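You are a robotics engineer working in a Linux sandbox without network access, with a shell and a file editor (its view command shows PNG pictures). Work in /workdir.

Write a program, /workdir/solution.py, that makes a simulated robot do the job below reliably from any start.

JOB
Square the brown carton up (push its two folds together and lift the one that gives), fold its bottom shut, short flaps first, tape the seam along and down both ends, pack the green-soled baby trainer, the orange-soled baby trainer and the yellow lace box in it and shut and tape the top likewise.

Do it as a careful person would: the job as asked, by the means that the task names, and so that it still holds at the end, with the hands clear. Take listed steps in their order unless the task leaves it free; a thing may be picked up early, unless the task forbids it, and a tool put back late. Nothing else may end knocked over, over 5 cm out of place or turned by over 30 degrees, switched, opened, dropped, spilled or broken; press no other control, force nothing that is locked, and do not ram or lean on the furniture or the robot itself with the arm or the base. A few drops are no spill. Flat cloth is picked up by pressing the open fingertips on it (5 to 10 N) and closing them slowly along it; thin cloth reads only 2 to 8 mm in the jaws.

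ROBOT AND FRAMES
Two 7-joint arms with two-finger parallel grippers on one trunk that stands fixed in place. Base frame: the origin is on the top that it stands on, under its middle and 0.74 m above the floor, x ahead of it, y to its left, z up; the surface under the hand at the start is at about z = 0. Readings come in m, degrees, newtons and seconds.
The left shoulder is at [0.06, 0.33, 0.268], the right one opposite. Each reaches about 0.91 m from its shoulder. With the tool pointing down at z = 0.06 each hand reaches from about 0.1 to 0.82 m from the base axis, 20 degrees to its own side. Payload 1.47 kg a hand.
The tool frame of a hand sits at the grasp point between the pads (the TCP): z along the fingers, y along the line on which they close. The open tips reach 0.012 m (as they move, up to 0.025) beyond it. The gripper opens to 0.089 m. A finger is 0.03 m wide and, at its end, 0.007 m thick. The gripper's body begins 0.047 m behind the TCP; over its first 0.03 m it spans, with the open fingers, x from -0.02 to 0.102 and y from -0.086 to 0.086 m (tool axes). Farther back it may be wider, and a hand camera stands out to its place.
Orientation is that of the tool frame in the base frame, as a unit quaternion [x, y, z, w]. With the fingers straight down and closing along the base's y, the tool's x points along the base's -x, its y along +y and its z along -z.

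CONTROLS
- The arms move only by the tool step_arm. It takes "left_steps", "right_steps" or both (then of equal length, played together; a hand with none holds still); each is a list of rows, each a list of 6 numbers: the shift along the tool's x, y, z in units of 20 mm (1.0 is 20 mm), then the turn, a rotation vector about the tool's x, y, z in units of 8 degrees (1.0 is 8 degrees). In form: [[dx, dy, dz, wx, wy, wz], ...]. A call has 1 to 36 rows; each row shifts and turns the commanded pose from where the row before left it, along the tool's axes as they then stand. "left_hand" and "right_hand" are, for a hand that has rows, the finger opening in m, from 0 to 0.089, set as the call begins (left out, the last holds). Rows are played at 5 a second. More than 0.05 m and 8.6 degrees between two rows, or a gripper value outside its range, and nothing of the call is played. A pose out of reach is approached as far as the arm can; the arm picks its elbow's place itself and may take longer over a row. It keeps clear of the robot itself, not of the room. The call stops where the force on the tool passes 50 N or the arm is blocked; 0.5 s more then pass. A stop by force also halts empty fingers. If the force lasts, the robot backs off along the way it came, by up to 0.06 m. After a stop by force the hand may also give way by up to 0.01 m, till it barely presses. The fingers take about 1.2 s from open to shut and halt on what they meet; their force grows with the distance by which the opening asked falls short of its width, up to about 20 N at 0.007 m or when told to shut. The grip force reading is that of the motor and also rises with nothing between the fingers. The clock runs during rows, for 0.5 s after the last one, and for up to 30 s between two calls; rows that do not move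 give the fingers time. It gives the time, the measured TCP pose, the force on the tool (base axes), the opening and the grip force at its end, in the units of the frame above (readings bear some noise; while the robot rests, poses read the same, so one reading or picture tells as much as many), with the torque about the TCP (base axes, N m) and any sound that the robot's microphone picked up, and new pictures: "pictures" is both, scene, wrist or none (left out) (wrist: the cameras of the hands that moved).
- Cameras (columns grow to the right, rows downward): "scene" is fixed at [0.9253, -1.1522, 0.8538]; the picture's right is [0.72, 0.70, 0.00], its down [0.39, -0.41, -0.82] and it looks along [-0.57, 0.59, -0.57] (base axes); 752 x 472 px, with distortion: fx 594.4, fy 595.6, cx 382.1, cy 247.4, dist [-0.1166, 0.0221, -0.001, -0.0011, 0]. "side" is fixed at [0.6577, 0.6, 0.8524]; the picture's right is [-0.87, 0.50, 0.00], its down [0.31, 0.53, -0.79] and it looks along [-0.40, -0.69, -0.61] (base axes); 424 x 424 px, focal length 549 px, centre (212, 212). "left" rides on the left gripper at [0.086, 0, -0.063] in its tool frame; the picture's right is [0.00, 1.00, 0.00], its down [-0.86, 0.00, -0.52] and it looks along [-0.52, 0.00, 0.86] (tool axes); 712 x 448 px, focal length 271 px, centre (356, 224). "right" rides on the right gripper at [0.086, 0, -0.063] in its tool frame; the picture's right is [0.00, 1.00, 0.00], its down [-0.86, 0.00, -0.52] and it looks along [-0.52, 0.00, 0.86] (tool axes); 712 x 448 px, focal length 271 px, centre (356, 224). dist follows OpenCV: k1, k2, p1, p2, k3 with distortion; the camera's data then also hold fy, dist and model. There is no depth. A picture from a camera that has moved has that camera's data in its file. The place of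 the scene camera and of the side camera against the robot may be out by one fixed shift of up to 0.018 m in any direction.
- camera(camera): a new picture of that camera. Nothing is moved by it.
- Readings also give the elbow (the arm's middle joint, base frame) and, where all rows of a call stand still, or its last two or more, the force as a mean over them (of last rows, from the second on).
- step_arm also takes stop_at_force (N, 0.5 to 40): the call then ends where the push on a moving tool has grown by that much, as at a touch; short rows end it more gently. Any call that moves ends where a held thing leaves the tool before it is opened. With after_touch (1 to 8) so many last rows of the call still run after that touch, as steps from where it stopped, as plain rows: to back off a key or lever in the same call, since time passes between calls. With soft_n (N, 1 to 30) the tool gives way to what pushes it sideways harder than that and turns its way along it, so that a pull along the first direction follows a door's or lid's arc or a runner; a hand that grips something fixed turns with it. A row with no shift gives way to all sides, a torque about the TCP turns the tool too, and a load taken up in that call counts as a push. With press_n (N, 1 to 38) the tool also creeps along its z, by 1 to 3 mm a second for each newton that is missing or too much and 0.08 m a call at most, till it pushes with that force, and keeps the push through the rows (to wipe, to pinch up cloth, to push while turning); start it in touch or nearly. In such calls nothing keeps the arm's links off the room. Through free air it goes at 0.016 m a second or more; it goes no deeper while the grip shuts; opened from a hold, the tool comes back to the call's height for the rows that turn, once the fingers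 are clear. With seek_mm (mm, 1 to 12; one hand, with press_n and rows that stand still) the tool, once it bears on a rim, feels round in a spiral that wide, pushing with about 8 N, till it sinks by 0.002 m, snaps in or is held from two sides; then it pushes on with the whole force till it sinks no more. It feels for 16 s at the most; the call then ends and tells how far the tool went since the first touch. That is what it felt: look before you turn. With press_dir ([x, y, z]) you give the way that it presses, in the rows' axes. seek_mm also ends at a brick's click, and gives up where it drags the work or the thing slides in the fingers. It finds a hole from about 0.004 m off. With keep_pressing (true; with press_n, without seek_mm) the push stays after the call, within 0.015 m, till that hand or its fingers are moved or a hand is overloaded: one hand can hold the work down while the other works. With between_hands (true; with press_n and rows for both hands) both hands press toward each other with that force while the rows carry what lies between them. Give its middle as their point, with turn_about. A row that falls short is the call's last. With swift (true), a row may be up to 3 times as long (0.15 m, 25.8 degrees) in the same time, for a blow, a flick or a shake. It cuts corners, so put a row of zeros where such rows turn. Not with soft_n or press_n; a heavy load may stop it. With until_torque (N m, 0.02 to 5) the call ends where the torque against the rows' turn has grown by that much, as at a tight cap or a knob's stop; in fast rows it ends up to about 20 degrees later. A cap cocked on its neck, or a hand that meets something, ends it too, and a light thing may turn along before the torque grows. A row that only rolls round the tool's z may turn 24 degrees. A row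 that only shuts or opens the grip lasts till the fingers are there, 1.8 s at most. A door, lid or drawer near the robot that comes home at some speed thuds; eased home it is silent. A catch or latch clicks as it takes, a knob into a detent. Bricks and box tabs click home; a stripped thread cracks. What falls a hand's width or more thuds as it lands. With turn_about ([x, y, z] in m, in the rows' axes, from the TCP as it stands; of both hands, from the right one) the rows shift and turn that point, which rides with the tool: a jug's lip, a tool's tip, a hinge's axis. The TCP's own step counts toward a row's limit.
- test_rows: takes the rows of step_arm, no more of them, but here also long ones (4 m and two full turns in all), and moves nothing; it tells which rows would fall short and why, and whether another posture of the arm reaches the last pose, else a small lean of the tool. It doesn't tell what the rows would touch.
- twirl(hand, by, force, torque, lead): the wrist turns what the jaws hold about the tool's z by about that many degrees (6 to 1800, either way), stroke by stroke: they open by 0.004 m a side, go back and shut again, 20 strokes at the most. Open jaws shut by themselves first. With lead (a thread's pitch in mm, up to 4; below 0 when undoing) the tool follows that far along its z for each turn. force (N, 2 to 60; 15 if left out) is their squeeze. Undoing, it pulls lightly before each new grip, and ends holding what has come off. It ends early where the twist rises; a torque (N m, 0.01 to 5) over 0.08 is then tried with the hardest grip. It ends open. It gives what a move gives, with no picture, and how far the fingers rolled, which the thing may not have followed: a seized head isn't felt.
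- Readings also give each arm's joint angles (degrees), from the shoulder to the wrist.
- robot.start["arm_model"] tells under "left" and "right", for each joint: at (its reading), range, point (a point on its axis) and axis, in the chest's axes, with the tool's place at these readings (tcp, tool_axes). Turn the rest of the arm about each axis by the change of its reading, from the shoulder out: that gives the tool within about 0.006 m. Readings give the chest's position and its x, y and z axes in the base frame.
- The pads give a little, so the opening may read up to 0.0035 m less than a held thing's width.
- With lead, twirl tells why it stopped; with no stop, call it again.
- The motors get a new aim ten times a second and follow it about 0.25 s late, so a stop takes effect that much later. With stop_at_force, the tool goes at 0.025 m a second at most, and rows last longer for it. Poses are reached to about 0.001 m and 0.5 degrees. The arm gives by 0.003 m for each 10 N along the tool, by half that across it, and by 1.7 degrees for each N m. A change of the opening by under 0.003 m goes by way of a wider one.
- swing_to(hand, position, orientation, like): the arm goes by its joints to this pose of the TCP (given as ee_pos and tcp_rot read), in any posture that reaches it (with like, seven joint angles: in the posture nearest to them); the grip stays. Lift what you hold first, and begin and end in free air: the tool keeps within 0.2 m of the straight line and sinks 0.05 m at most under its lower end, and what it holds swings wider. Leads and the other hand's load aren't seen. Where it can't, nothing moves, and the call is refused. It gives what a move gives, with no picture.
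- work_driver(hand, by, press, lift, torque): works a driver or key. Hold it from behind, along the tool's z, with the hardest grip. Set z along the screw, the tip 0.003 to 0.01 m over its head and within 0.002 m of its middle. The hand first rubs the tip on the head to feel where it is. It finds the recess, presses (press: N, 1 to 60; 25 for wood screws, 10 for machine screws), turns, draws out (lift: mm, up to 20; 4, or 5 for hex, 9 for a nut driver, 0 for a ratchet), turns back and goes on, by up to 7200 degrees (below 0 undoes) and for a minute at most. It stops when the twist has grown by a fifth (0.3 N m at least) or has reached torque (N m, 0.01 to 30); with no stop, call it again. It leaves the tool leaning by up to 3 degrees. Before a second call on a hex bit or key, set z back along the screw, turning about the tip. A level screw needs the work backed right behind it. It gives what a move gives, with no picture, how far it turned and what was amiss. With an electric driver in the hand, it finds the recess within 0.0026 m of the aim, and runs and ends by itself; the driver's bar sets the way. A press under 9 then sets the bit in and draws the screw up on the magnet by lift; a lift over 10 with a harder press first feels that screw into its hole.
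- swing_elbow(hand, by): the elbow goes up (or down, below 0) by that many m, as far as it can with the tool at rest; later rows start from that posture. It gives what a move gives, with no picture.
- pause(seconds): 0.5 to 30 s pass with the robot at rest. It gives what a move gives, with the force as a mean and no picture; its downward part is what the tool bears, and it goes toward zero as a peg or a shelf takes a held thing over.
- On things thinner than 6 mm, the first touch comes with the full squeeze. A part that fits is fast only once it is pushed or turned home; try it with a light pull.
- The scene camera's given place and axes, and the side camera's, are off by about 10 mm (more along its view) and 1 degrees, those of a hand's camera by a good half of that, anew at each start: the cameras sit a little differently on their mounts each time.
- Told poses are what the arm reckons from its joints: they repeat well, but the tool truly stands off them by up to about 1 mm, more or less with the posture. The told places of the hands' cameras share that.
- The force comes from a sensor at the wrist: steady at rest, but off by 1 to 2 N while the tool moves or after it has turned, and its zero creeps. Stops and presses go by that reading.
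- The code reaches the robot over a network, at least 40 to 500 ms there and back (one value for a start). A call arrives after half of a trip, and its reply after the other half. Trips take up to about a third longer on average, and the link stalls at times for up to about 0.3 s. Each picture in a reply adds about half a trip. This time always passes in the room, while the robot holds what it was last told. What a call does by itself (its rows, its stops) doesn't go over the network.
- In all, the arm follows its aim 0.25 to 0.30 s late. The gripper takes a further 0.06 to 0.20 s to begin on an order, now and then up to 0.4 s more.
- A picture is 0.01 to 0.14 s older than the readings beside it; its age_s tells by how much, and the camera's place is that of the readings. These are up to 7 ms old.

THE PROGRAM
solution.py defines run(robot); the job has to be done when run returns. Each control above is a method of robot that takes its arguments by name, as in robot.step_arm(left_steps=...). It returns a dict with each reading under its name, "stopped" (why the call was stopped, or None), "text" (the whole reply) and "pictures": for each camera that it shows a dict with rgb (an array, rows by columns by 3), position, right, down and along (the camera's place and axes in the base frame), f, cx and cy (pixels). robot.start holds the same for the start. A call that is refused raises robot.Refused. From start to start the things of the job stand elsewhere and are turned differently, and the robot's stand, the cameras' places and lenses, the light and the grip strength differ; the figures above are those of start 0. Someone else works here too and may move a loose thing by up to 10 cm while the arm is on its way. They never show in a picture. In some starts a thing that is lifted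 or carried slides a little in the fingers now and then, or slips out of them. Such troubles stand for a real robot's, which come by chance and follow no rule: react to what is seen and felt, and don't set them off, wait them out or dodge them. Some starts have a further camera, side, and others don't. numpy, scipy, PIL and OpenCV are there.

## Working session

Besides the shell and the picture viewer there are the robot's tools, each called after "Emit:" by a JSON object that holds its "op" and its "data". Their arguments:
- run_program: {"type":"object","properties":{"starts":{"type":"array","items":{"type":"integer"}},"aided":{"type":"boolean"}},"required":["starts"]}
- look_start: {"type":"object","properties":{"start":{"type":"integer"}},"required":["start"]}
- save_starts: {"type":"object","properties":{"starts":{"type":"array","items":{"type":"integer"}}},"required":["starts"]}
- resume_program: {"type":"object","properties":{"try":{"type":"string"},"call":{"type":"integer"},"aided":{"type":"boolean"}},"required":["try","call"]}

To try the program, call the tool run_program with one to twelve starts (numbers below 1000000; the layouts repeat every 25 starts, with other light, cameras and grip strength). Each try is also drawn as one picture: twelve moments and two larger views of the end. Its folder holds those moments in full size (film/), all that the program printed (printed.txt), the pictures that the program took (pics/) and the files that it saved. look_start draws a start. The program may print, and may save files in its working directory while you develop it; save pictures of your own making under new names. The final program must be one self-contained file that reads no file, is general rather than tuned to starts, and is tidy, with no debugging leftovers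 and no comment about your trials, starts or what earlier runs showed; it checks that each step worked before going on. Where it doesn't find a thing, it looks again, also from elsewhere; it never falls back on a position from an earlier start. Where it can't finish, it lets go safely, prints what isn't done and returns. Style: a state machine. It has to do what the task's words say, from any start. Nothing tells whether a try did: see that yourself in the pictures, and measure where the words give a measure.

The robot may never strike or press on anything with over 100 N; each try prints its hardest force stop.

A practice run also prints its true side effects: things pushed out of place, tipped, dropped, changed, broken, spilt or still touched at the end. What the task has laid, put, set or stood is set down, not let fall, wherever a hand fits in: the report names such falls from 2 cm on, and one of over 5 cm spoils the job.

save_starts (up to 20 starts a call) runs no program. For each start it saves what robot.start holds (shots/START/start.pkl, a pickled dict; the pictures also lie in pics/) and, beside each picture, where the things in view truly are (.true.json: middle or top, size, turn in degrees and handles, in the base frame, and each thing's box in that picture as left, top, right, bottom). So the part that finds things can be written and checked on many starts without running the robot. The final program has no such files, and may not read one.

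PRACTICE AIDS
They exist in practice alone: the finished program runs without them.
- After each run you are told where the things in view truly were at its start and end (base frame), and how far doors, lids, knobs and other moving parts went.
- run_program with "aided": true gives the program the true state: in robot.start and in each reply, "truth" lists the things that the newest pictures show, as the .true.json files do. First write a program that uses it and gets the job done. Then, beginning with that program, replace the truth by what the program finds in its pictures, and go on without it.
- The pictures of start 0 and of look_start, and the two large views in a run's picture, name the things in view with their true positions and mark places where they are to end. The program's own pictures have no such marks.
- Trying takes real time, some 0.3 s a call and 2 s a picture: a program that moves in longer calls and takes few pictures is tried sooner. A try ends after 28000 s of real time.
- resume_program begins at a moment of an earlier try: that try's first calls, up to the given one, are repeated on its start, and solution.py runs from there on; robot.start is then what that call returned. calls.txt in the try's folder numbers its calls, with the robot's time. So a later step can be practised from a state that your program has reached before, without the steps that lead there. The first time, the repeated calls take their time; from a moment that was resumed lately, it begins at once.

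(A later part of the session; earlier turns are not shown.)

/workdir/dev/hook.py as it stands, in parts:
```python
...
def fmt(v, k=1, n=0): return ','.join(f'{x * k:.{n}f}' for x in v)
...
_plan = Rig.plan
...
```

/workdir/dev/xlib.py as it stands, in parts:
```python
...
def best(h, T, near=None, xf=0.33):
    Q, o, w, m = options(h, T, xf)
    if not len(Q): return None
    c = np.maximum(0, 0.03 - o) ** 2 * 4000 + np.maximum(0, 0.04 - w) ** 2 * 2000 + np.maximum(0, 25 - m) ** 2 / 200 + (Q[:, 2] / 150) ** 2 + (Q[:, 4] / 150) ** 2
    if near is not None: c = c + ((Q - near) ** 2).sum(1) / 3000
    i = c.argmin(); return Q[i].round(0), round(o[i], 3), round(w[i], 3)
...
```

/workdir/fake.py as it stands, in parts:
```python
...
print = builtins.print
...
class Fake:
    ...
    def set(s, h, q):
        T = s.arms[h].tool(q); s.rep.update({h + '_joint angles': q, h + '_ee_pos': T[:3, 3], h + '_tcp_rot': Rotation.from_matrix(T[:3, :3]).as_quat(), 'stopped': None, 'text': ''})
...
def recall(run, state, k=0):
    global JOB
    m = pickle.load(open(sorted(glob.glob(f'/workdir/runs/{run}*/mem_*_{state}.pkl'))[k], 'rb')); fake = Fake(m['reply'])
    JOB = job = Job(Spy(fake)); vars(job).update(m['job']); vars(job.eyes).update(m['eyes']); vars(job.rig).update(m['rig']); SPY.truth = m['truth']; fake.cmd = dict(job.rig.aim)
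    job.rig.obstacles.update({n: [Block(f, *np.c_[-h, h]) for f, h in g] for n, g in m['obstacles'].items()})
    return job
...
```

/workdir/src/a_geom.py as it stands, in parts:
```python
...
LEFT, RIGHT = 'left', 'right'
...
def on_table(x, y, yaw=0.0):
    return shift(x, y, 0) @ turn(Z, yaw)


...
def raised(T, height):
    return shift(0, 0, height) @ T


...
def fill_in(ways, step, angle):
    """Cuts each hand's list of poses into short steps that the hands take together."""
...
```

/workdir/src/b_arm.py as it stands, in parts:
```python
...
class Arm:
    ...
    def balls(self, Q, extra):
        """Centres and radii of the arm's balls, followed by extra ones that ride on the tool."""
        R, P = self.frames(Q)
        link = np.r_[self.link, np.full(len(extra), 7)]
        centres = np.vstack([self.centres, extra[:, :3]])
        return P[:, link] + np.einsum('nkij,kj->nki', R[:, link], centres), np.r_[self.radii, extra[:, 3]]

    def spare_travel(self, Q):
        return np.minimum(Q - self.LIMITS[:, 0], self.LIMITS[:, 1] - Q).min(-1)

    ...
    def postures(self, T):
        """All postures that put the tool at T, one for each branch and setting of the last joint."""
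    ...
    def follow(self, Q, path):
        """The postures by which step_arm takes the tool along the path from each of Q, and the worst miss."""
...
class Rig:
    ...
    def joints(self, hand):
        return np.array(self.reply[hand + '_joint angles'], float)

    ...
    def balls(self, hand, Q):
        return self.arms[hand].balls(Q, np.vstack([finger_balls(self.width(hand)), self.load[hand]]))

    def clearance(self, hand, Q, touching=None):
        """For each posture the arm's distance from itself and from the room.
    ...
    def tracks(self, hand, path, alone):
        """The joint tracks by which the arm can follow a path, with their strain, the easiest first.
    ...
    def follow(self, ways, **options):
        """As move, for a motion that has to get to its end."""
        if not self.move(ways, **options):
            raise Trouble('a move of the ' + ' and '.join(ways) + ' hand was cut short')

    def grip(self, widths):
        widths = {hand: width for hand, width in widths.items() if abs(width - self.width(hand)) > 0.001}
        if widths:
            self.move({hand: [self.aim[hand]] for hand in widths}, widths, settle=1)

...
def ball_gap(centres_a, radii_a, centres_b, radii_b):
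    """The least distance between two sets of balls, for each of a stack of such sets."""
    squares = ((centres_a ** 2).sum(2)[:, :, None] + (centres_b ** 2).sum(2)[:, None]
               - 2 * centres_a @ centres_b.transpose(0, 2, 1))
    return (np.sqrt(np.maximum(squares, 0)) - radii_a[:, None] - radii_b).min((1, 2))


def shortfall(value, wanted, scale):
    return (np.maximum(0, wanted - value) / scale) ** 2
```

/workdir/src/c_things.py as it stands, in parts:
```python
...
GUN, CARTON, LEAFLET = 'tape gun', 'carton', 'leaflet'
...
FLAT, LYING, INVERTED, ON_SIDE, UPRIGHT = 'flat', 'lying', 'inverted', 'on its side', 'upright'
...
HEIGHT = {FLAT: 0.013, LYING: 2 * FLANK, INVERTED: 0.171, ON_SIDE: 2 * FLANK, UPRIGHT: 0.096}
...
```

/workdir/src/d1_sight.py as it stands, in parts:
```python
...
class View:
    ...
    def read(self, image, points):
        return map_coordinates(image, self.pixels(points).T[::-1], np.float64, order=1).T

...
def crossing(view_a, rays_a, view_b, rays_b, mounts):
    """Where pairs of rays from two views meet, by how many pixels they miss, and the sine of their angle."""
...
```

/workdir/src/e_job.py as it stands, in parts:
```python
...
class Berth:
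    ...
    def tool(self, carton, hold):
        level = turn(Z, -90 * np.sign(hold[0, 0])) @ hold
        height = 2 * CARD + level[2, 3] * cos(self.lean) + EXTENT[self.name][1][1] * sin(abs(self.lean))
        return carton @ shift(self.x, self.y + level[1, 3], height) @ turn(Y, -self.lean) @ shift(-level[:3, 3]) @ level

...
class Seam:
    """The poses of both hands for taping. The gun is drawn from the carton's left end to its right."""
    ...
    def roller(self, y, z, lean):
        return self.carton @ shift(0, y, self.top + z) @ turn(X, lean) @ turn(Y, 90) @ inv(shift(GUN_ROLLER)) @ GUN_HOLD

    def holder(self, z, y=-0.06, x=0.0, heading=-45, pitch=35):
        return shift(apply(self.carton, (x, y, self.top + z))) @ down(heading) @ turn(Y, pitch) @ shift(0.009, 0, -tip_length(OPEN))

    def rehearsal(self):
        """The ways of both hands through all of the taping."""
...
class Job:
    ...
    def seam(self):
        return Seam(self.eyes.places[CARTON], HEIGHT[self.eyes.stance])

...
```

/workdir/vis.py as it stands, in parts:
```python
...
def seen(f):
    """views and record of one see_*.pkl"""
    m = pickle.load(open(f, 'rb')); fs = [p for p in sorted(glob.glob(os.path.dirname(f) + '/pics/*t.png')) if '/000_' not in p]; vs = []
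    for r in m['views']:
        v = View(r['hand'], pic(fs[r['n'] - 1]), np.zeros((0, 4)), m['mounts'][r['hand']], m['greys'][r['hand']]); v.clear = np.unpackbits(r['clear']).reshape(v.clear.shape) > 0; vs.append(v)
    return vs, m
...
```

```bash
cd /workdir && R=05[79] ./lg 'held lace' | awk '{printf "%s ", $4} END{print ""}'; cat > tmp/hf.py <<'EOF'
exec(open('fake.py').read())
P=int(os.environ['P'])
job=recall('059_start8','hold_flaps',1); rig=job.rig
H=Seam.holder
def trial(C,top,hd,pt,yy):
    H.__defaults__=(yy,0.,hd,pt)
    s=Seam(C,top); w=s.rehearsal(); c,tr=_plan(rig,w,[CARTON])
    if not tr: return '--'
    m=ball_gap(*rig.balls(LEFT,tr[LEFT]),*rig.balls(RIGHT,tr[RIGHT]))
    return f'{c:.0f}/{m.min()*1e3:.0f}@{m.argmin()}'
for hd,pt,yy in [(a,b,c) for a in (-30,-45,-60) for b in (35,47,58) for c in (-.06,-.03)][P::2]:
    print(hd,pt,yy,*[trial(on_table(*C),HEIGHT[st],hd,pt,yy) for st in (UPRIGHT,INVERTED) for C in ((.28,-.039,4),(.26,-.035,0),(.29,-.03,-5))],flush=True)
EOF
time ./par tmp/hf.py
```

```text
      -1,0,0 -1,0,0 2,6,-2 -0,0,0 1,0,0 -0,0,-0 -0,0,-0  -1,5,-0 -2,5,-0  -0,-0,-0 1,-1,-1 -1,5,-3 -1,6,-3 0,1,-0 1,-0,-0  -3,4,-1 -3,5,-0 -0,1,-0 1,-0,-0  1,4,-0 1,5,-0  1,4,0 2,5,0 -2,1,-1 -1,-0,-0    2,-0,-1 1,0,-4 
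-30 35 -0.06 24/10@19 18/15@4 17/16@5 21/11@25 19/13@25 17/17@27
-30 47 -0.06 23/11@4 18/15@4 17/16@5 21/11@25 20/13@25 17/17@27
-30 58 -0.06 23/11@4 -- 16/18@3 22/11@25 -- 17/17@27
-45 35 -0.06 -- 24/13@3 20/16@5 -- 23/13@27 17/16@25
-45 47 -0.06 -- -- 17/16@5 -- -- 18/16@25
-45 58 -0.06 -- 22/12@10 18/16@5 -- 24/8@17 19/17@27
-60 35 -0.06 -- -- -- -- 23/13@27 17/16@25
-60 47 -0.06 -- -- -- -- -- --
-60 58 -0.06 -- -- -- -- -- --
-30 35 -0.03 -- 22/9@18 21/12@9 22/10@26 21/11@19 20/12@20
-30 47 -0.03 -- -- -- -- -- 23/9@20
-30 58 -0.03 -- -- -- -- -- --
-45 35 -0.03 -- -- -- -- 22/12@18 24/8@10
-45 47 -0.03 -- -- -- -- -- --
-45 58 -0.03 -- -- -- -- -- --
-60 35 -0.03 -- -- -- -- -- --
-60 47 -0.03 -- -- -- -- -- --
-60 58 -0.03 -- -- -- -- -- --
real	1m28.132s
user	2m14.059s
sys	0m33.200s
```

```bash
cd /workdir && cat > tmp/hf.py <<'EOF'
exec(open('fake.py').read())
job=recall('059_start8','hold_flaps',1); rig=job.rig
rig.grip({LEFT:0})
for st in (UPRIGHT,INVERTED):
    s=Seam(on_table(.28,-.039,4),HEIGHT[st]); w=s.rehearsal(); c,tr=_plan(rig,w,[CARTON]); print(c)
    (a,ra),(b,rb)=rig.balls(LEFT,tr[LEFT]),rig.balls(RIGHT,tr[RIGHT]); L=rig.arms[LEFT].link
    for k in range(0,len(a),2):
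        D=norm(a[k][:,None]-b[k][None],axis=2)-ra[:,None]-rb; i,j=np.unravel_index(D.argmin(),D.shape)
        if D.min()<.07: print(k,f'{D.min()*1e3:.0f}','L',L[i] if i<len(L) else 'f',fmt(a[k][i],1e3),'R',L[j] if j<len(L) else 'f',fmt(b[k][j],1e3),'| tcp',fmt(rig.arms[LEFT].tool(tr[LEFT][k])[:3,3],1e3),fmt(rig.arms[RIGHT].tool(tr[RIGHT][k])[:3,3],1e3),'|',fmt(tr[LEFT][k]),' ',fmt(tr[RIGHT][k]))
EOF
python3 - < tmp/hf.py; ls runs/059_start8/film
```

```text
11.82433595289384
0 68 L f 167,-105,325 R f 272,-110,310 | tcp 161,-112,314 293,-214,428 | 18,22,82,94,147,-66,-145   -8,-18,10,103,23,124,-0
2 42 L 7 173,-80,295 R f 270,-87,284 | tcp 161,-112,224 291,-187,428 | 19,22,77,108,143,-53,-139   -7,-18,13,103,25,123,4
4 41 L 7 173,-80,295 R f 269,-74,287 | tcp 161,-112,224 286,-107,430 | 19,22,77,108,143,-53,-139   -3,-14,22,99,29,119,18
8 48 L 7 214,-51,305 R f 261,46,288 | tcp 235,-104,204 276,27,434 | 16,13,69,117,138,-40,-124   7,3,38,83,26,111,43
10 42 L 6 184,1,393 R f 269,40,421 | tcp 285,-99,191 275,53,434 | 24,11,58,122,124,-34,-103   9,8,40,79,24,109,48
12 68 L 6 184,1,393 R f 266,92,371 | tcp 285,-99,191 271,105,384 | 24,11,58,122,124,-34,-103   15,14,42,81,20,99,51
14 69 L 6 197,-11,369 R 7 311,74,369 | tcp 285,-99,191 271,105,309 | 24,11,58,122,124,-34,-103   14,13,41,95,21,88,46
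16 59 L 6 184,1,313 R f 266,82,307 | tcp 285,-99,111 272,95,319 | 38,17,45,135,91,-31,-66   15,14,41,91,18,93,49
18 40 L 6 221,-36,240 R f 260,59,213 | tcp 285,-99,111 274,58,360 | 38,17,45,135,91,-31,-66   12,10,40,88,18,103,49
20 47 L 6 185,-15,350 R f 269,44,349 | tcp 260,-102,166 274,58,360 | 27,13,57,124,124,-33,-105   12,10,40,88,18,103,49
24 63 L 7 173,-80,295 R f 280,-44,315 | tcp 161,-112,224 282,-52,356 | 19,22,76,108,143,-52,-140   1,-11,29,107,28,105,24
26 50 L 7 173,-80,295 R f 269,-74,252 | tcp 161,-112,224 288,-134,353 | 19,22,76,108,143,-52,-140   -3,-19,19,116,28,109,8
28 64 L 7 173,-80,295 R f 272,-116,237 | tcp 161,-112,224 295,-240,335 | 19,22,76,108,143,-52,-140   -9,-20,5,122,24,112,-15
32 62 L 7 181,-166,322 R 2 109,-271,338 | tcp 161,-112,224 306,-403,226 | 19,22,76,108,143,-52,-140   -23,17,-15,115,22,122,-68
34 62 L f 244,-93,138 R f 271,-176,118 | tcp 242,-87,149 306,-403,226 | 26,11,58,128,127,-30,-109   -23,17,-15,115,22,122,-68
36 66 L f 286,-81,101 R f 289,-168,66 | tcp 283,-74,111 306,-396,174 | 40,11,41,141,88,-26,-61   -22,22,-14,117,22,115,-71
9.149733765857256
0 47 L 7 173,-80,385 R f 272,-110,385 | tcp 161,-112,314 293,-214,503 | 16,27,88,95,140,-69,-140   13,-12,-7,86,24,134,10
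2 52 L 7 162,-70,332 R f 270,-87,359 | tcp 161,-112,224 291,-187,503 | 17,27,83,109,136,-55,-134   14,-11,-4,85,26,132,15
4 45 L 7 173,-80,295 R f 264,-53,296 | tcp 161,-112,224 286,-107,505 | 17,27,83,109,136,-55,-134   19,-7,4,81,29,128,28
8 59 L 5 178,-39,523 R f 271,14,496 | tcp 210,-107,241 276,27,509 | 8,20,84,111,137,-51,-129   30,11,15,60,29,124,51
10 42 L 6 184,1,468 R f 269,40,496 | tcp 285,-99,266 275,53,509 | 2,11,80,112,135,-44,-119   32,15,16,54,28,124,55
12 66 L 4 203,191,585 R 7 308,118,527 | tcp 285,-99,266 271,105,459 | 2,11,80,112,135,-44,-119   37,18,17,61,26,114,55
14 41 L 5 201,-76,514 R 4 245,-127,616 | tcp 285,-99,266 271,105,384 | 2,11,80,112,135,-44,-119   36,12,16,81,26,101,47
16 58 L 4 206,163,550 R 7 287,85,495 | tcp 285,-99,186 272,95,394 | 17,14,66,124,118,-36,-97   37,13,16,76,23,106,51
18 55 L 6 184,1,388 R f 268,61,429 | tcp 285,-99,186 273,75,441 | 17,14,66,124,118,-36,-97   36,14,16,67,24,115,53
20 48 L 6 185,-15,410 R f 269,44,424 | tcp 260,-102,226 274,58,435 | 8,14,78,116,132,-42,-117   35,13,15,70,22,116,52
22 42 L 4 231,150,549 R 7 310,79,501 | tcp 186,-109,225 274,58,435 | 13,24,83,111,135,-52,-130   35,13,15,70,22,116,52
24 62 L 7 173,-80,295 R f 265,-7,286 | tcp 161,-112,224 280,-25,432 | 17,27,83,109,136,-56,-133   27,-3,10,89,26,114,37
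26 43 L 7 173,-80,295 R f 271,-95,287 | tcp 161,-112,224 288,-134,428 | 17,27,83,109,136,-56,-133   20,-15,-1,102,26,117,17
28 45 L 7 173,-80,295 R f 271,-103,291 | tcp 161,-112,224 293,-216,425 | 17,27,83,109,136,-56,-133   16,-18,-10,106,23,121,3
30 52 L 7 181,-166,322 R f 276,-162,309 | tcp 161,-112,224 300,-310,363 | 17,27,83,109,136,-56,-133   11,-13,-29,116,24,122,-28
32 65 L 7 181,-166,322 R f 279,-206,293 | tcp 161,-112,224 305,-380,317 | 17,27,83,109,136,-56,-133   5,6,-40,112,24,130,-58
34 61 L f 235,-96,190 R f 271,-176,193 | tcp 234,-89,201 306,-403,301 | 4,14,82,121,134,-40,-121   1,14,-41,109,24,134,-69
36 66 L f 286,-81,176 R f 289,-168,141 | tcp 283,-74,186 306,-396,249 | 7,7,72,128,126,-31,-104   1,18,-40,114,24,127,-73
00_0s.png
01_47s.png
02_74s.png
03_121s.png
04_172s.png
05_243s.png
06_309s.png
07_426s.png
08_588s.png
09_773s.png
10_859s.png
11_1005s.png
```

```bash
cd /workdir && cat > tmp/hf.py <<'EOF'
exec(open('fake.py').read())
def pairs(rig,ql,qr,n=3):
    (a,ra),(b,rb)=rig.balls(LEFT,ql),rig.balls(RIGHT,qr); L=np.r_[rig.arms[LEFT].link,[8]*8,[9]*50]; a,b=a[0],b[0]
    D=norm(a[:,None]-b[None],axis=2)-ra[:,None]-rb; seen=set(); o=[]
    for f in np.argsort(D,None):
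        i,j=np.unravel_index(f,D.shape)
        if (L[i],L[j]) not in seen and len(seen)<n: seen.add((L[i],L[j])); o.append(f'{D[i,j]*1e3:.0f} L{L[i]} {fmt(a[i],1e3)} R{L[j]} {fmt(b[j],1e3)} |')
    return o
for run,k in (('059_start8',0),('059_start11',4),('059_start11',5)):
    job=recall(run,'back_off',k); rig=job.rig
    print(fmt(rig.joints(LEFT)),fmt(rig.joints(RIGHT)),*pairs(rig,rig.joints(LEFT),rig.joints(RIGHT)))
job=recall('059_start8','hold_flaps',1); rig=job.rig; rig.grip({LEFT:0}); c,tr=_plan(rig,job.seam().rehearsal(),[CARTON]); print(c)
for k in range(12,22): print(k,fmt(tr[LEFT][k]),fmt(tr[RIGHT][k]),*pairs(rig,tr[LEFT][k],tr[RIGHT][k],2))
print(np.round([q for q in rig.arms[LEFT].postures(job.seam().rehearsal()[LEFT][0]) if q[5]<0 and q[1]>0]))
EOF
python3 - < tmp/hf.py
```

```text
30,21,54,135,86,-35,-64 19,14,37,87,18,97,50 32 L4 220,131,495 R7 287,87,437 | 55 L4 220,131,495 R6 351,89,472 | 61 L6 184,0,311 R8 267,82,325 |
30,21,54,135,86,-35,-65 14,17,44,84,16,96,54 29 L4 222,131,495 R7 295,94,446 | 58 L4 222,131,495 R6 359,94,480 | 72 L6 187,-0,311 R8 275,91,333 |
29,21,55,136,86,-35,-63 16,18,44,83,15,96,55 28 L4 220,133,496 R7 291,101,441 | 55 L4 220,133,496 R6 355,102,476 | 73 L6 184,3,311 R8 271,97,329 |
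15.588136610756935
12 18,12,65,123,121,-36,-100 16,16,42,76,20,103,54 56 L4 202,165,555 R7 287,88,508 | 66 L6 185,1,393 R8 266,93,396 |
13 18,12,65,123,121,-36,-100 15,13,41,86,21,96,49 70 L6 197,-11,369 R8 278,85,366 | 74 L6 185,1,393 R7 311,75,419 |
14 18,12,65,123,121,-36,-100 14,13,41,94,21,88,46 68 L6 197,-11,369 R7 311,75,369 | 69 L6 209,-23,344 R8 302,60,350 |
15 29,16,55,131,101,-33,-79 16,14,40,94,18,90,48 67 L6 197,-11,315 R8 279,80,306 | 70 L4 207,143,522 R5 322,50,552 |
16 33,19,51,135,89,-33,-66 15,14,40,91,18,93,49 53 L4 213,132,502 R7 287,86,420 | 59 L6 185,1,313 R8 267,82,307 |
17 33,19,51,135,89,-33,-66 15,13,41,88,19,96,50 39 L4 213,132,502 R7 287,82,445 | 60 L6 185,1,313 R8 267,80,333 |
18 33,19,51,135,89,-33,-66 14,11,40,86,19,101,50 39 L4 213,132,502 R7 289,66,466 | 54 L6 185,1,313 R8 268,62,354 |
19 31,17,53,132,99,-32,-76 13,10,40,87,18,103,49 40 L6 185,1,333 R8 269,44,349 | 42 L7 249,-42,225 R9 260,60,213 |
20 22,15,63,124,120,-34,-102 13,10,40,87,18,103,49 47 L6 185,-14,350 R8 269,44,349 | 54 L6 196,-26,324 R9 273,60,318 |
21 14,19,76,117,133,-43,-124 13,10,40,87,18,103,49 74 L6 168,-37,363 R8 269,44,349 | 82 L7 198,-56,299 R8 269,44,349 |
[[  54.    8.   29.   92.  171.  -61. -165.]
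 [  36.   11.   51.   92.  165.  -62. -160.]
 [  26.   14.   65.   93.  159.  -63. -155.]
 [  21.   18.   75.   93.  153.  -64. -150.]
 [  18.   22.   82.   94.  147.  -66. -145.]
 [  16.   27.   88.   95.  140.  -69. -140.]
 [  16.   32.   94.   96.  134.  -72. -135.]
 [  17.   39.   99.   97.  127.  -77. -130.]
 [  19.   46.  104.   98.  119.  -83. -125.]
 [  22.   56.  110.   99.  110.  -91. -120.]
 [ 134.   59. -113.   99. -111.  -90.  135.]
 [ 137.   49. -107.   98. -120.  -82.  140.]
 [ 140.   42. -102.   97. -128.  -76.  145.]
 [ 141.   36.  -97.   96. -134.  -72.  150.]
 [ 141.   31.  -92.   95. -141.  -69.  155.]
 [ 141.   26.  -87.   94. -147.  -66.  160.]
 [ 139.   22.  -81.   93. -153.  -64.  165.]
 [ 137.   18.  -74.   93. -159.  -63.  170.]]
```

```bash
cd /workdir && cat > tmp/hf.py <<'EOF'
exec(open('fake.py').read())
P=int(os.environ['P'])
job=recall('059_start8','hold_flaps',1); rig=job.rig; rig.grip({LEFT:0}); arm=rig.arms[LEFT]
cases=[(on_table(*C),HEIGHT[st]) for st in (UPRIGHT,INVERTED) for C in ((.29,-.03,5),(.26,-.04,-5))]
R0=[_plan(rig,Seam(*c).rehearsal(),[CARTON],None,99)[1][RIGHT][0] for c in cases]
H=Seam.holder
def ev(p,verbose=False):
    ax,ay,az,ah,ap,hy,hh,hp=p; tot=[]
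    for (C,top),r0 in zip(cases,R0):
        H.__defaults__=(hy,0.,hh,hp); s=Seam(C,top); s.aside=s.holder(az-top,ay,ax,ah,ap)
        w=fill_in(s.rehearsal(),.035,12); QR=rig.arms[RIGHT].follow(r0,w[RIGHT])[0][0]; bR=rig.balls(RIGHT,QR)
        st=arm.postures(w[LEFT][0]); st=st[np.abs(st[:,0])<100]
        if not len(st): return 99
        Q,miss=arm.follow(st,w[LEFT]); best=(99,)
        for q,m in zip(Q,miss):
            c=shortfall(arm.spare_travel(q).min(),22,6)+(np.abs(np.diff(q,axis=0)).max()/25)**2+1000*(m>.01)
            if c>min(best[0],10): continue
            bL=rig.balls(LEFT,q); mu=ball_gap(*bL,*bR).min(); n=len(arm.link); k=np.count_nonzero(arm.link<=5); m2=ball_gap(bL[0][:,:k],bL[1][:k],bR[0][:,:n],bR[1][:n]).min()
            c+=shortfall(mu,.06,.011)+shortfall(m2,.075,.011)
            if c>best[0]: continue
            o,r=(d.min() for d in rig.clearance(LEFT,q,[CARTON])); c+=shortfall(o,.072,.006)+shortfall(r,.025,.007)
            if c<best[0]: best=(c,mu*1e3,m2*1e3,o*1e3,r*1e3,*q[0])
        tot.append(best[0])
        if verbose: print('   ',fmt(best))
    return np.mean(tot)
p=np.array([-.125,-.06,.21,-70,20,-.06,-45,35]) if P==0 else np.array([-.125,-.06,.21,-55,10,-.07,-30,35])
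lo=np.array([-.16,-.12,.19,-120,-20,-.075,-65,15]); hi=np.array([-.11,.05,.26,-20,45,-.03,-25,55]); sg=(hi-lo)*.12
b=ev(p,True); t=time.time(); rng=np.random.default_rng(P); n=0
while time.time()-t<330:
    q=np.clip(p+rng.normal(0,1,8)*sg*(rng.random(8)<.5),lo,hi); c=ev(q); n+=1
    if c<b: p,b=q,c
print(n,b,p); ev(p,True)
EOF
./par tmp/hf.py
```

```text
Traceback (most recent call last):
  File "<stdin>", line 5, in <module>
TypeError: 'NoneType' object is not subscriptable
Traceback (most recent call last):
  File "<stdin>", line 5, in <module>
TypeError: 'NoneType' object is not subscriptable
```

```bash
cd /workdir && python3 - <<'EOF'
s=open('tmp/hf.py').read()
s=s.replace("R0=[_plan(rig,Seam(*c).rehearsal(),[CARTON],None,99)[1][RIGHT][0] for c in cases]","R0=[min(rig.arms[RIGHT].postures(Seam(*c).crossing[0]),key=lambda q:norm(q-((-7,-18,10,103,23,124,0) if c[1]<.1 else (9,-13,-4,87,25,134,10)))) for c in cases]")
open('tmp/hf.py','w').write(s)
EOF
./par tmp/hf.py
```

```text
    26,28,32,93,53,13,28,92,96,139,-70,-140
    14,36,50,105,15,12,12,83,99,158,-62,-150
    99
    9,36,59,103,17,10,16,89,99,152,-64,-145
169 27.16073364509544 [ -0.135  -0.055   0.214 -76.77   25.859  -0.056 -25.     47.269]
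    3,42,74,90,30,-47,40,135,134,-40,55,30
    3,56,90,81,14,-40,46,136,136,-46,61,40
    99
    3,55,91,88,14,-40,46,136,136,-46,61,40
    15,28,55,82,36,49,20,40,80,161,-76,-145
    20,16,62,87,14,-34,30,129,121,-31,73,50
    99
    20,16,62,97,14,-34,30,129,121,-31,73,50
171 26.30666603943228 [ -0.147  -0.032   0.22  -74.32   12.307  -0.075 -25.     43.839]
    5,38,69,99,30,-47,31,137,125,-26,69,25
    1,61,82,80,23,-31,43,133,127,-38,77,40
    99
    0,62,81,92,23,-31,43,133,127,-38,77,40
```

```bash
cd /workdir && cat > tmp/hf.py <<'EOF'
exec(open('fake.py').read())
P=int(os.environ['P'])
job=recall('059_start8','hold_flaps',1); rig=job.rig; rig.grip({LEFT:0}); arm=rig.arms[LEFT]
cases=[(on_table(*C),HEIGHT[st]) for st in (UPRIGHT,INVERTED) for C in ((.287,-.03,4),(.26,-.04,-5))]
def r0(c):
    w=fill_in(Seam(*c).rehearsal(),.03,8)[RIGHT]; o=[]
    for st,Q in rig.tracks(RIGHT,w,False):
        a,b=(d.min() for d in rig.clearance(RIGHT,Q,[CARTON])); o.append((st+shortfall(a,.072,.006)+shortfall(b,.025,.007),tuple(Q[0])))
    o=sorted(k for k in o if abs(k[1][0])<60); print([(round(c,1),fmt(q)) for c,q in o[:3]]); return np.array(o[0][1])
R0=[r0(c) for c in cases]
def ev(p,verbose=False):
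    ax,ay,az,ah,ap,hy,hh,hp,bp,cy=p; tot=[]
    for (C,top),r0 in zip(cases,R0):
        s=Seam(C,top); s.aside=s.holder(az-top,ay,ax,ah,ap); s.crossing[1]=s.roller(cy,.085,10)
        above,half,holding,off,s.steadying=s.holder(.075,hy,0,-45,bp),s.holder(.03,hy,0,-45,bp),s.holder(0,hy,0,hh,hp),s.holder(.04,hy,0,hh,hp),s.holder(0,-.025,0,hh,hp)
        stages = [(raised(s.aside, 0.09), s.crossing[:1]), (s.aside, s.crossing), (above, s.crossing[1:] + s.coming),(half,s.coming[1:]),
                  (holding, [s.coming[1],s.first_end[0],s.first_end[-1], s.first_edge, s.along[1]]), (off, s.along[1:2]),
                  (s.aside, [s.along[1], s.along[-1], s.last_edge[-1]]), (s.steadying, [s.last_edge[-1], s.last_end[-1]])]
        w=fill_in({LEFT: [left for left, rights in stages for _ in rights], RIGHT: [T for _, rights in stages for T in rights]},.04,12); QR=rig.arms[RIGHT].follow(r0,w[RIGHT])[0][0]; bR=rig.balls(RIGHT,QR)
        st=arm.postures(w[LEFT][0]); st=st[(np.abs(st[:,0])<100)&(st[:,5]>0)&(st[:,2]>60)]
        if not len(st): return 99
        Q,miss=arm.follow(st,w[LEFT]); best=(99,)
        for q,m in zip(Q,miss):
            c=shortfall(arm.spare_travel(q).min(),22,6)+(np.abs(np.diff(q,axis=0)).max()/25)**2+1000*(m>.01)
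            if c>min(best[0],10): continue
            bL=rig.balls(LEFT,q); mu=ball_gap(*bL,*bR).min(); n=len(arm.link); k=np.count_nonzero(arm.link<=5); m2=ball_gap(bL[0][:,:k],bL[1][:k],bR[0][:,:n],bR[1][:n]).min()
            c+=shortfall(mu,.06,.011)+shortfall(m2,.075,.011)
            if c>best[0]: continue
            o,r=(d.min() for d in rig.clearance(LEFT,q,[CARTON])); c+=shortfall(o,.072,.006)+shortfall(r,.03,.007)
            if c<best[0]: best=(c,mu*1e3,m2*1e3,o*1e3,r*1e3,*q[0])
        tot.append(best[0])
        if verbose: print('   ',fmt(best))
    return np.mean(tot)
p=np.array([-0.147,-0.032,0.22,-74,12,-0.075,-25,44,35,.078]) if P==0 else np.array([-0.135,-0.055,0.214,-77,26,-0.06,-35,47,40,.1])
lo=np.array([-.16,-.12,.19,-120,-20,-.068,-45,15,15,.06]); hi=np.array([-.11,.05,.26,-20,45,-.03,(-20,-35)[P],52,50,.156]); sg=(hi-lo)*.13; p=np.clip(p,lo,hi)
b=ev(p,True); t=time.time(); rng=np.random.default_rng(P); n=0
while time.time()-t<400:
    q=np.clip(p+rng.normal(0,1,10)*sg*(rng.random(10)<.4),lo,hi); c=ev(q); n+=1
    if c<b: p,b=q,c
print(n,b,p); ev(p,True)
EOF
./par tmp/hf.py
```

```text
[(np.float64(2.6), '-13,-17,16,102,25,124,-0'), (np.float64(2.6), '8,-16,-1,103,22,122,5'), (np.float64(2.7), '-31,-19,30,101,27,127,-5')]
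[(np.float64(0.3), '-12,-30,9,113,27,125,5'), (np.float64(0.4), '1,-29,1,114,25,122,10'), (np.float64(0.4), '-43,-35,28,111,31,133,-10')]
[(np.float64(0.4), '7,-10,-1,84,26,134,10'), (np.float64(0.7), '-22,-11,23,84,28,136,5'), (np.float64(1.9), '35,-12,-24,85,23,132,15')]
[(np.float64(0.4), '-0,-24,1,97,29,133,15'), (np.float64(0.4), '-14,-24,10,96,30,136,10'), (np.float64(0.5), '27,-25,-16,98,25,128,25')]
    49,-3,32,91,29,-49,31,139,125,-25,69,25
    26,15,50,94,16,-49,33,143,128,-26,70,30
    99
    18,21,63,104,16,-49,33,143,128,-26,70,30
428 10.942337692909641 [ -0.136  -0.018   0.19  -81.338  13.601  -0.068 -20.     21.272  24.645   0.151]
    18,24,46,115,31,-77,27,157,134,-12,58,5
    6,39,59,104,29,-65,33,152,136,-19,61,15
    15,29,52,120,31,-77,27,157,134,-12,58,5
    4,42,62,108,29,-65,33,152,136,-19,61,15
[(np.float64(2.6), '-13,-17,16,102,25,124,-0'), (np.float64(2.6), '8,-16,-1,103,22,122,5'), (np.float64(2.7), '-31,-19,30,101,27,127,-5')]
[(np.float64(0.3), '-12,-30,9,113,27,125,5'), (np.float64(0.4), '1,-29,1,114,25,122,10'), (np.float64(0.4), '-43,-35,28,111,31,133,-10')]
[(np.float64(0.4), '7,-10,-1,84,26,134,10'), (np.float64(0.7), '-22,-11,23,84,28,136,5'), (np.float64(1.9), '35,-12,-24,85,23,132,15')]
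[(np.float64(0.4), '-0,-24,1,97,29,133,15'), (np.float64(0.4), '-14,-24,10,96,30,136,10'), (np.float64(0.5), '27,-25,-16,98,25,128,25')]
    54,-6,30,93,30,-57,36,142,136,-33,51,25
    24,14,50,82,24,-48,41,141,137,-40,56,35
    35,-2,58,95,27,-57,36,142,136,-33,51,25
    14,21,69,88,24,-48,41,141,137,-40,56,35
446 18.82389172225137 [ -0.125  -0.012   0.2   -75.031  11.715  -0.068 -35.     45.427  22.391   0.152]
    30,16,37,80,34,-67,29,149,131,-18,64,15
    9,39,55,84,30,-65,32,151,133,-19,65,20
    25,21,43,100,27,-67,29,149,131,-18,64,15
    11,39,50,93,23,-56,36,144,133,-25,67,25
```

```bash
cd /workdir && python3 - <<'EOF'
s=open('tmp/hf.py').read()
s=s.replace("&(st[:,5]>0)&(st[:,2]>60)","&(st[:,5]<0)").replace("print([(round(c,1),fmt(q)) for c,q in o[:3]]); ","")
s=s.replace("p=np.array([-0.147,-0.032,0.22,-74,12,-0.075,-25,44,35,.078]) if P==0 else np.array([-0.135,-0.055,0.214,-77,26,-0.06,-35,47,40,.1])","p=np.array([-.125,-.06,.21,-70,20,-.06,-45,35,35,.078]) if P==0 else np.array([-.135,-.06,.21,-80,20,-.065,-38,38,38,.09])")
s=s.replace("    ax,ay,az,ah,ap,hy,hh,hp,bp,cy=p; tot=[]","    ax,ay,az,ah,ap,hy,hh,hp,bp,cy=p; tot=[]; bp=hp").replace("0,-45,bp)","0,hh,bp)").replace("(-20,-35)[P]","-38").replace("-.068,-45,15","-.068,-70,15").replace("<400","<300")
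open('tmp/hf.py','w').write(s)
EOF
./par tmp/hf.py
```

```text
    77,0,0,79,37,14,39,101,99,127,-77,-130
    17,36,50,101,15,12,12,83,99,158,-62,-150
    99
    9,36,63,105,21,12,12,83,99,158,-62,-150
289 16.249699441462575 [ -0.13    0.027   0.205 -65.736  22.235  -0.051 -38.     33.649  40.515   0.127]
    7,39,65,112,25,-58,17,147,116,160,-58,-150
    22,43,80,114,5,95,-16,-9,118,168,-57,-155
    20,34,36,112,33,-58,17,147,116,160,-58,-150
    17,38,59,114,16,95,-16,-9,118,168,-57,-155
    24,33,33,100,28,11,20,84,96,153,-64,-160
    47,40,40,99,-6,9,9,83,99,165,-61,-165
    99
    14,51,54,104,9,7,17,93,100,154,-63,-155
364 9.63589115289483 [ -0.137  -0.056   0.213 -71.233  12.954  -0.052 -38.     32.707  24.997   0.093]
    9,41,60,91,48,40,16,50,87,163,-71,-160
    10,49,60,93,19,37,13,57,91,163,-70,-155
    15,40,40,89,65,32,20,62,87,157,-72,-155
    5,49,57,90,30,29,17,69,92,158,-71,-150
```

```bash
cd /workdir && python3 - <<'EOF'
s=open('tmp/hf.py').read()
s=s[:s.index('def ev(')]+'''
def ev(hy,hh,hp,k):
        (C,top),r0=cases[k],R0[k]; s=Seam(C,top)
        above,holding,off=s.holder(.075,hy,0,hh,hp),s.holder(0,hy,0,hh,hp),s.holder(.04,hy,0,hh,hp)
        stages = [(above, s.crossing + s.coming),(holding, [s.coming[1],s.first_end[0],s.first_end[-1], s.first_edge, s.along[1]]), (off, s.along[1:2])]
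        w=fill_in({LEFT: [left for left, rights in stages for _ in rights], RIGHT: [T for _, rights in stages for T in rights]},.03,12); QR=rig.arms[RIGHT].follow(r0,w[RIGHT])[0][0][9:]; bR=rig.balls(RIGHT,QR)
        st=arm.postures(above); best=(99,)
        if not len(st): return best
        Q,miss=arm.follow(st,w[LEFT][9:])
        for q,m in zip(Q,miss):
            c=shortfall(arm.spare_travel(q).min(),22,6)+(np.abs(np.diff(q,axis=0)).max()/25)**2+1000*(m>.01)
            if c>min(best[0],10): continue
            bL=rig.balls(LEFT,q); mu=ball_gap(*bL,*bR).min(); n=len(arm.link); k=np.count_nonzero(arm.link<=5); m2=ball_gap(bL[0][:,:k],bL[1][:k],bR[0][:,:n],bR[1][:n]).min()
            c+=shortfall(mu,.06,.011)+shortfall(m2,.075,.011)
            if c>best[0]: continue
            o,r=(d.min() for d in rig.clearance(LEFT,q,[CARTON])); c+=shortfall(o,.072,.006)+shortfall(r,.03,.007)
            if c<best[0]: best=(c,mu*1e3,m2*1e3,o*1e3,r*1e3,*q[0])
        return best
for hh,hp in [(a,b) for a in (-38,-50,-65,38) for b in (25,35,45,55)][P::2]:
    r=[ev(-.06,hh,hp,k) for k in range(4)]; print(hh,hp,fmt([k[0] for k in r]),'|',fmt(r[0][1:]),'|',fmt(r[3][1:]))
'''
open('tmp/hf2.py','w').write(s)
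EOF
./par tmp/hf2.py | sort -n
```

```text
-65 25 50,33,50,32 | -17,111,90,37,-16,-30,76,138,57,35,-45 | -2,76,122,61,63,-16,3,137,1,34,0
-65 35 43,22,42,22 | -11,68,81,52,8,-16,59,146,59,12,-50 | 8,96,107,61,63,-20,2,147,1,19,0
-65 45 57,31,55,31 | -22,63,87,35,5,-15,64,144,107,7,-95 | -1,115,94,54,61,-22,6,155,8,2,-5
-65 55 59,33,57,33 | -23,63,67,26,-5,-28,71,148,135,23,-115 | -3,91,80,33,33,-24,43,145,117,3,-100
-50 25 22,16,22,11 | 8,120,86,29,-14,-29,77,139,46,30,-20 | 24,84,123,43,49,-16,18,137,-4,35,20
-50 35 16,8,13,7 | 21,57,118,59,16,8,62,124,130,-28,-115 | 32,112,91,34,40,-22,28,146,-1,21,20
-50 45 22,37,20,15 | 11,103,98,23,136,-3,-55,146,77,-24,-55 | 26,126,59,61,42,-24,24,153,-24,7,40
-50 55 22,15,22,19 | 11,124,89,27,160,27,-100,162,-15,-32,40 | 28,58,98,27,10,-26,57,132,-170,-10,-165
-38 25 8,10,8,3 | 29,96,81,31,-6,-20,71,140,17,25,15 | 41,90,126,27,-142,17,-150,135,-7,38,35
-38 35 6,5,6,2 | 34,79,140,31,74,8,4,120,134,-32,-105 | 43,107,100,29,39,-21,30,143,-17,27,45
-38 45 20,8,11,3 | 30,92,117,6,90,5,-5,137,96,-31,-60 | 42,135,70,42,33,-26,36,149,-31,15,60
-38 55 13,4,18,4 | 32,162,93,21,166,39,-99,159,-10,-20,55 | 45,113,105,20,40,-24,28,149,-75,15,100
38 25 0,1,57,28 | 68,91,153,39,109,13,-41,114,-17,65,115 | 2,79,151,33,83,6,-7,105,-22,80,120
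38 35 4,24,72,35 | 38,70,153,45,91,15,-17,110,-29,73,125 | -2,66,144,18,85,11,-4,102,-30,86,125
38 45 36,72,60,57 | 1,45,152,26,92,19,-14,106,-36,80,130 | -13,41,136,16,80,16,5,98,-38,94,130
38 55 65,99,75,99 | -16,28,137,43,67,26,19,101,-50,95,140 | 
```

```bash
cd /workdir && python3 - <<'EOF'
s=open('tmp/hf.py').read()
s=s.replace("&(st[:,5]<0)","&(st[:,5]>0)&(st[:,1]<5)&(np.abs(st[:,2])<100)")
s=s.replace("p=np.array([-.125,-.06,.21,-70,20,-.06,-45,35,35,.078]) if P==0 else np.array([-.135,-.06,.21,-80,20,-.065,-38,38,38,.09])","p=np.array([-.135,.02,.23,-80,5,-.06,-38,33,35,.11]) if P==0 else np.array([-.135,-.02,.21,-75,15,-.06,-38,30,38,.13])")
s=s.replace("-.068,-70,15","-.062,-70,15").replace("[-.11,.05,.26,","[-.11,.15,.3,").replace("s.holder(0,-.025,","s.holder(0,-.035,")
open('tmp/hf.py','w').write(s)
EOF
./par tmp/hf.py
```

```text
    51,44,126,52,-12,25,-34,37,124,22,80,-25
    32,9,48,105,20,95,-30,-12,128,-6,76,5
    17,27,83,98,11,61,-26,11,125,6,75,-10
    8,32,81,112,22,95,-30,-12,128,-6,76,5
224 9.172668771995964 [  -0.146    0.001    0.228 -109.855   24.911   -0.062  -38.      26.925   33.408    0.109]
    12,37,103,61,18,43,-38,20,137,34,65,-60
    15,44,97,61,10,60,-40,10,141,26,62,-50
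    6,36,97,89,27,54,-36,12,138,28,62,-55
    4,42,92,101,25,78,-40,-3,142,14,58,-40
    46,36,88,57,-10,38,-31,31,132,20,62,-15
    29,10,49,107,21,99,-31,-15,135,-12,61,15
    19,17,64,115,18,84,-26,-7,132,-4,59,5
    9,30,76,113,21,99,-31,-15,135,-12,61,15
256 8.620216248569362 [ -0.138  -0.006   0.201 -95.934  28.097  -0.055 -38.     28.35   31.061   0.125]
    12,38,91,59,24,51,-39,17,145,32,51,-45
    16,43,97,59,12,63,-42,10,149,24,49,-35
    4,40,98,90,32,60,-38,10,146,25,48,-40
    3,44,99,90,26,78,-42,-2,150,11,46,-25
```

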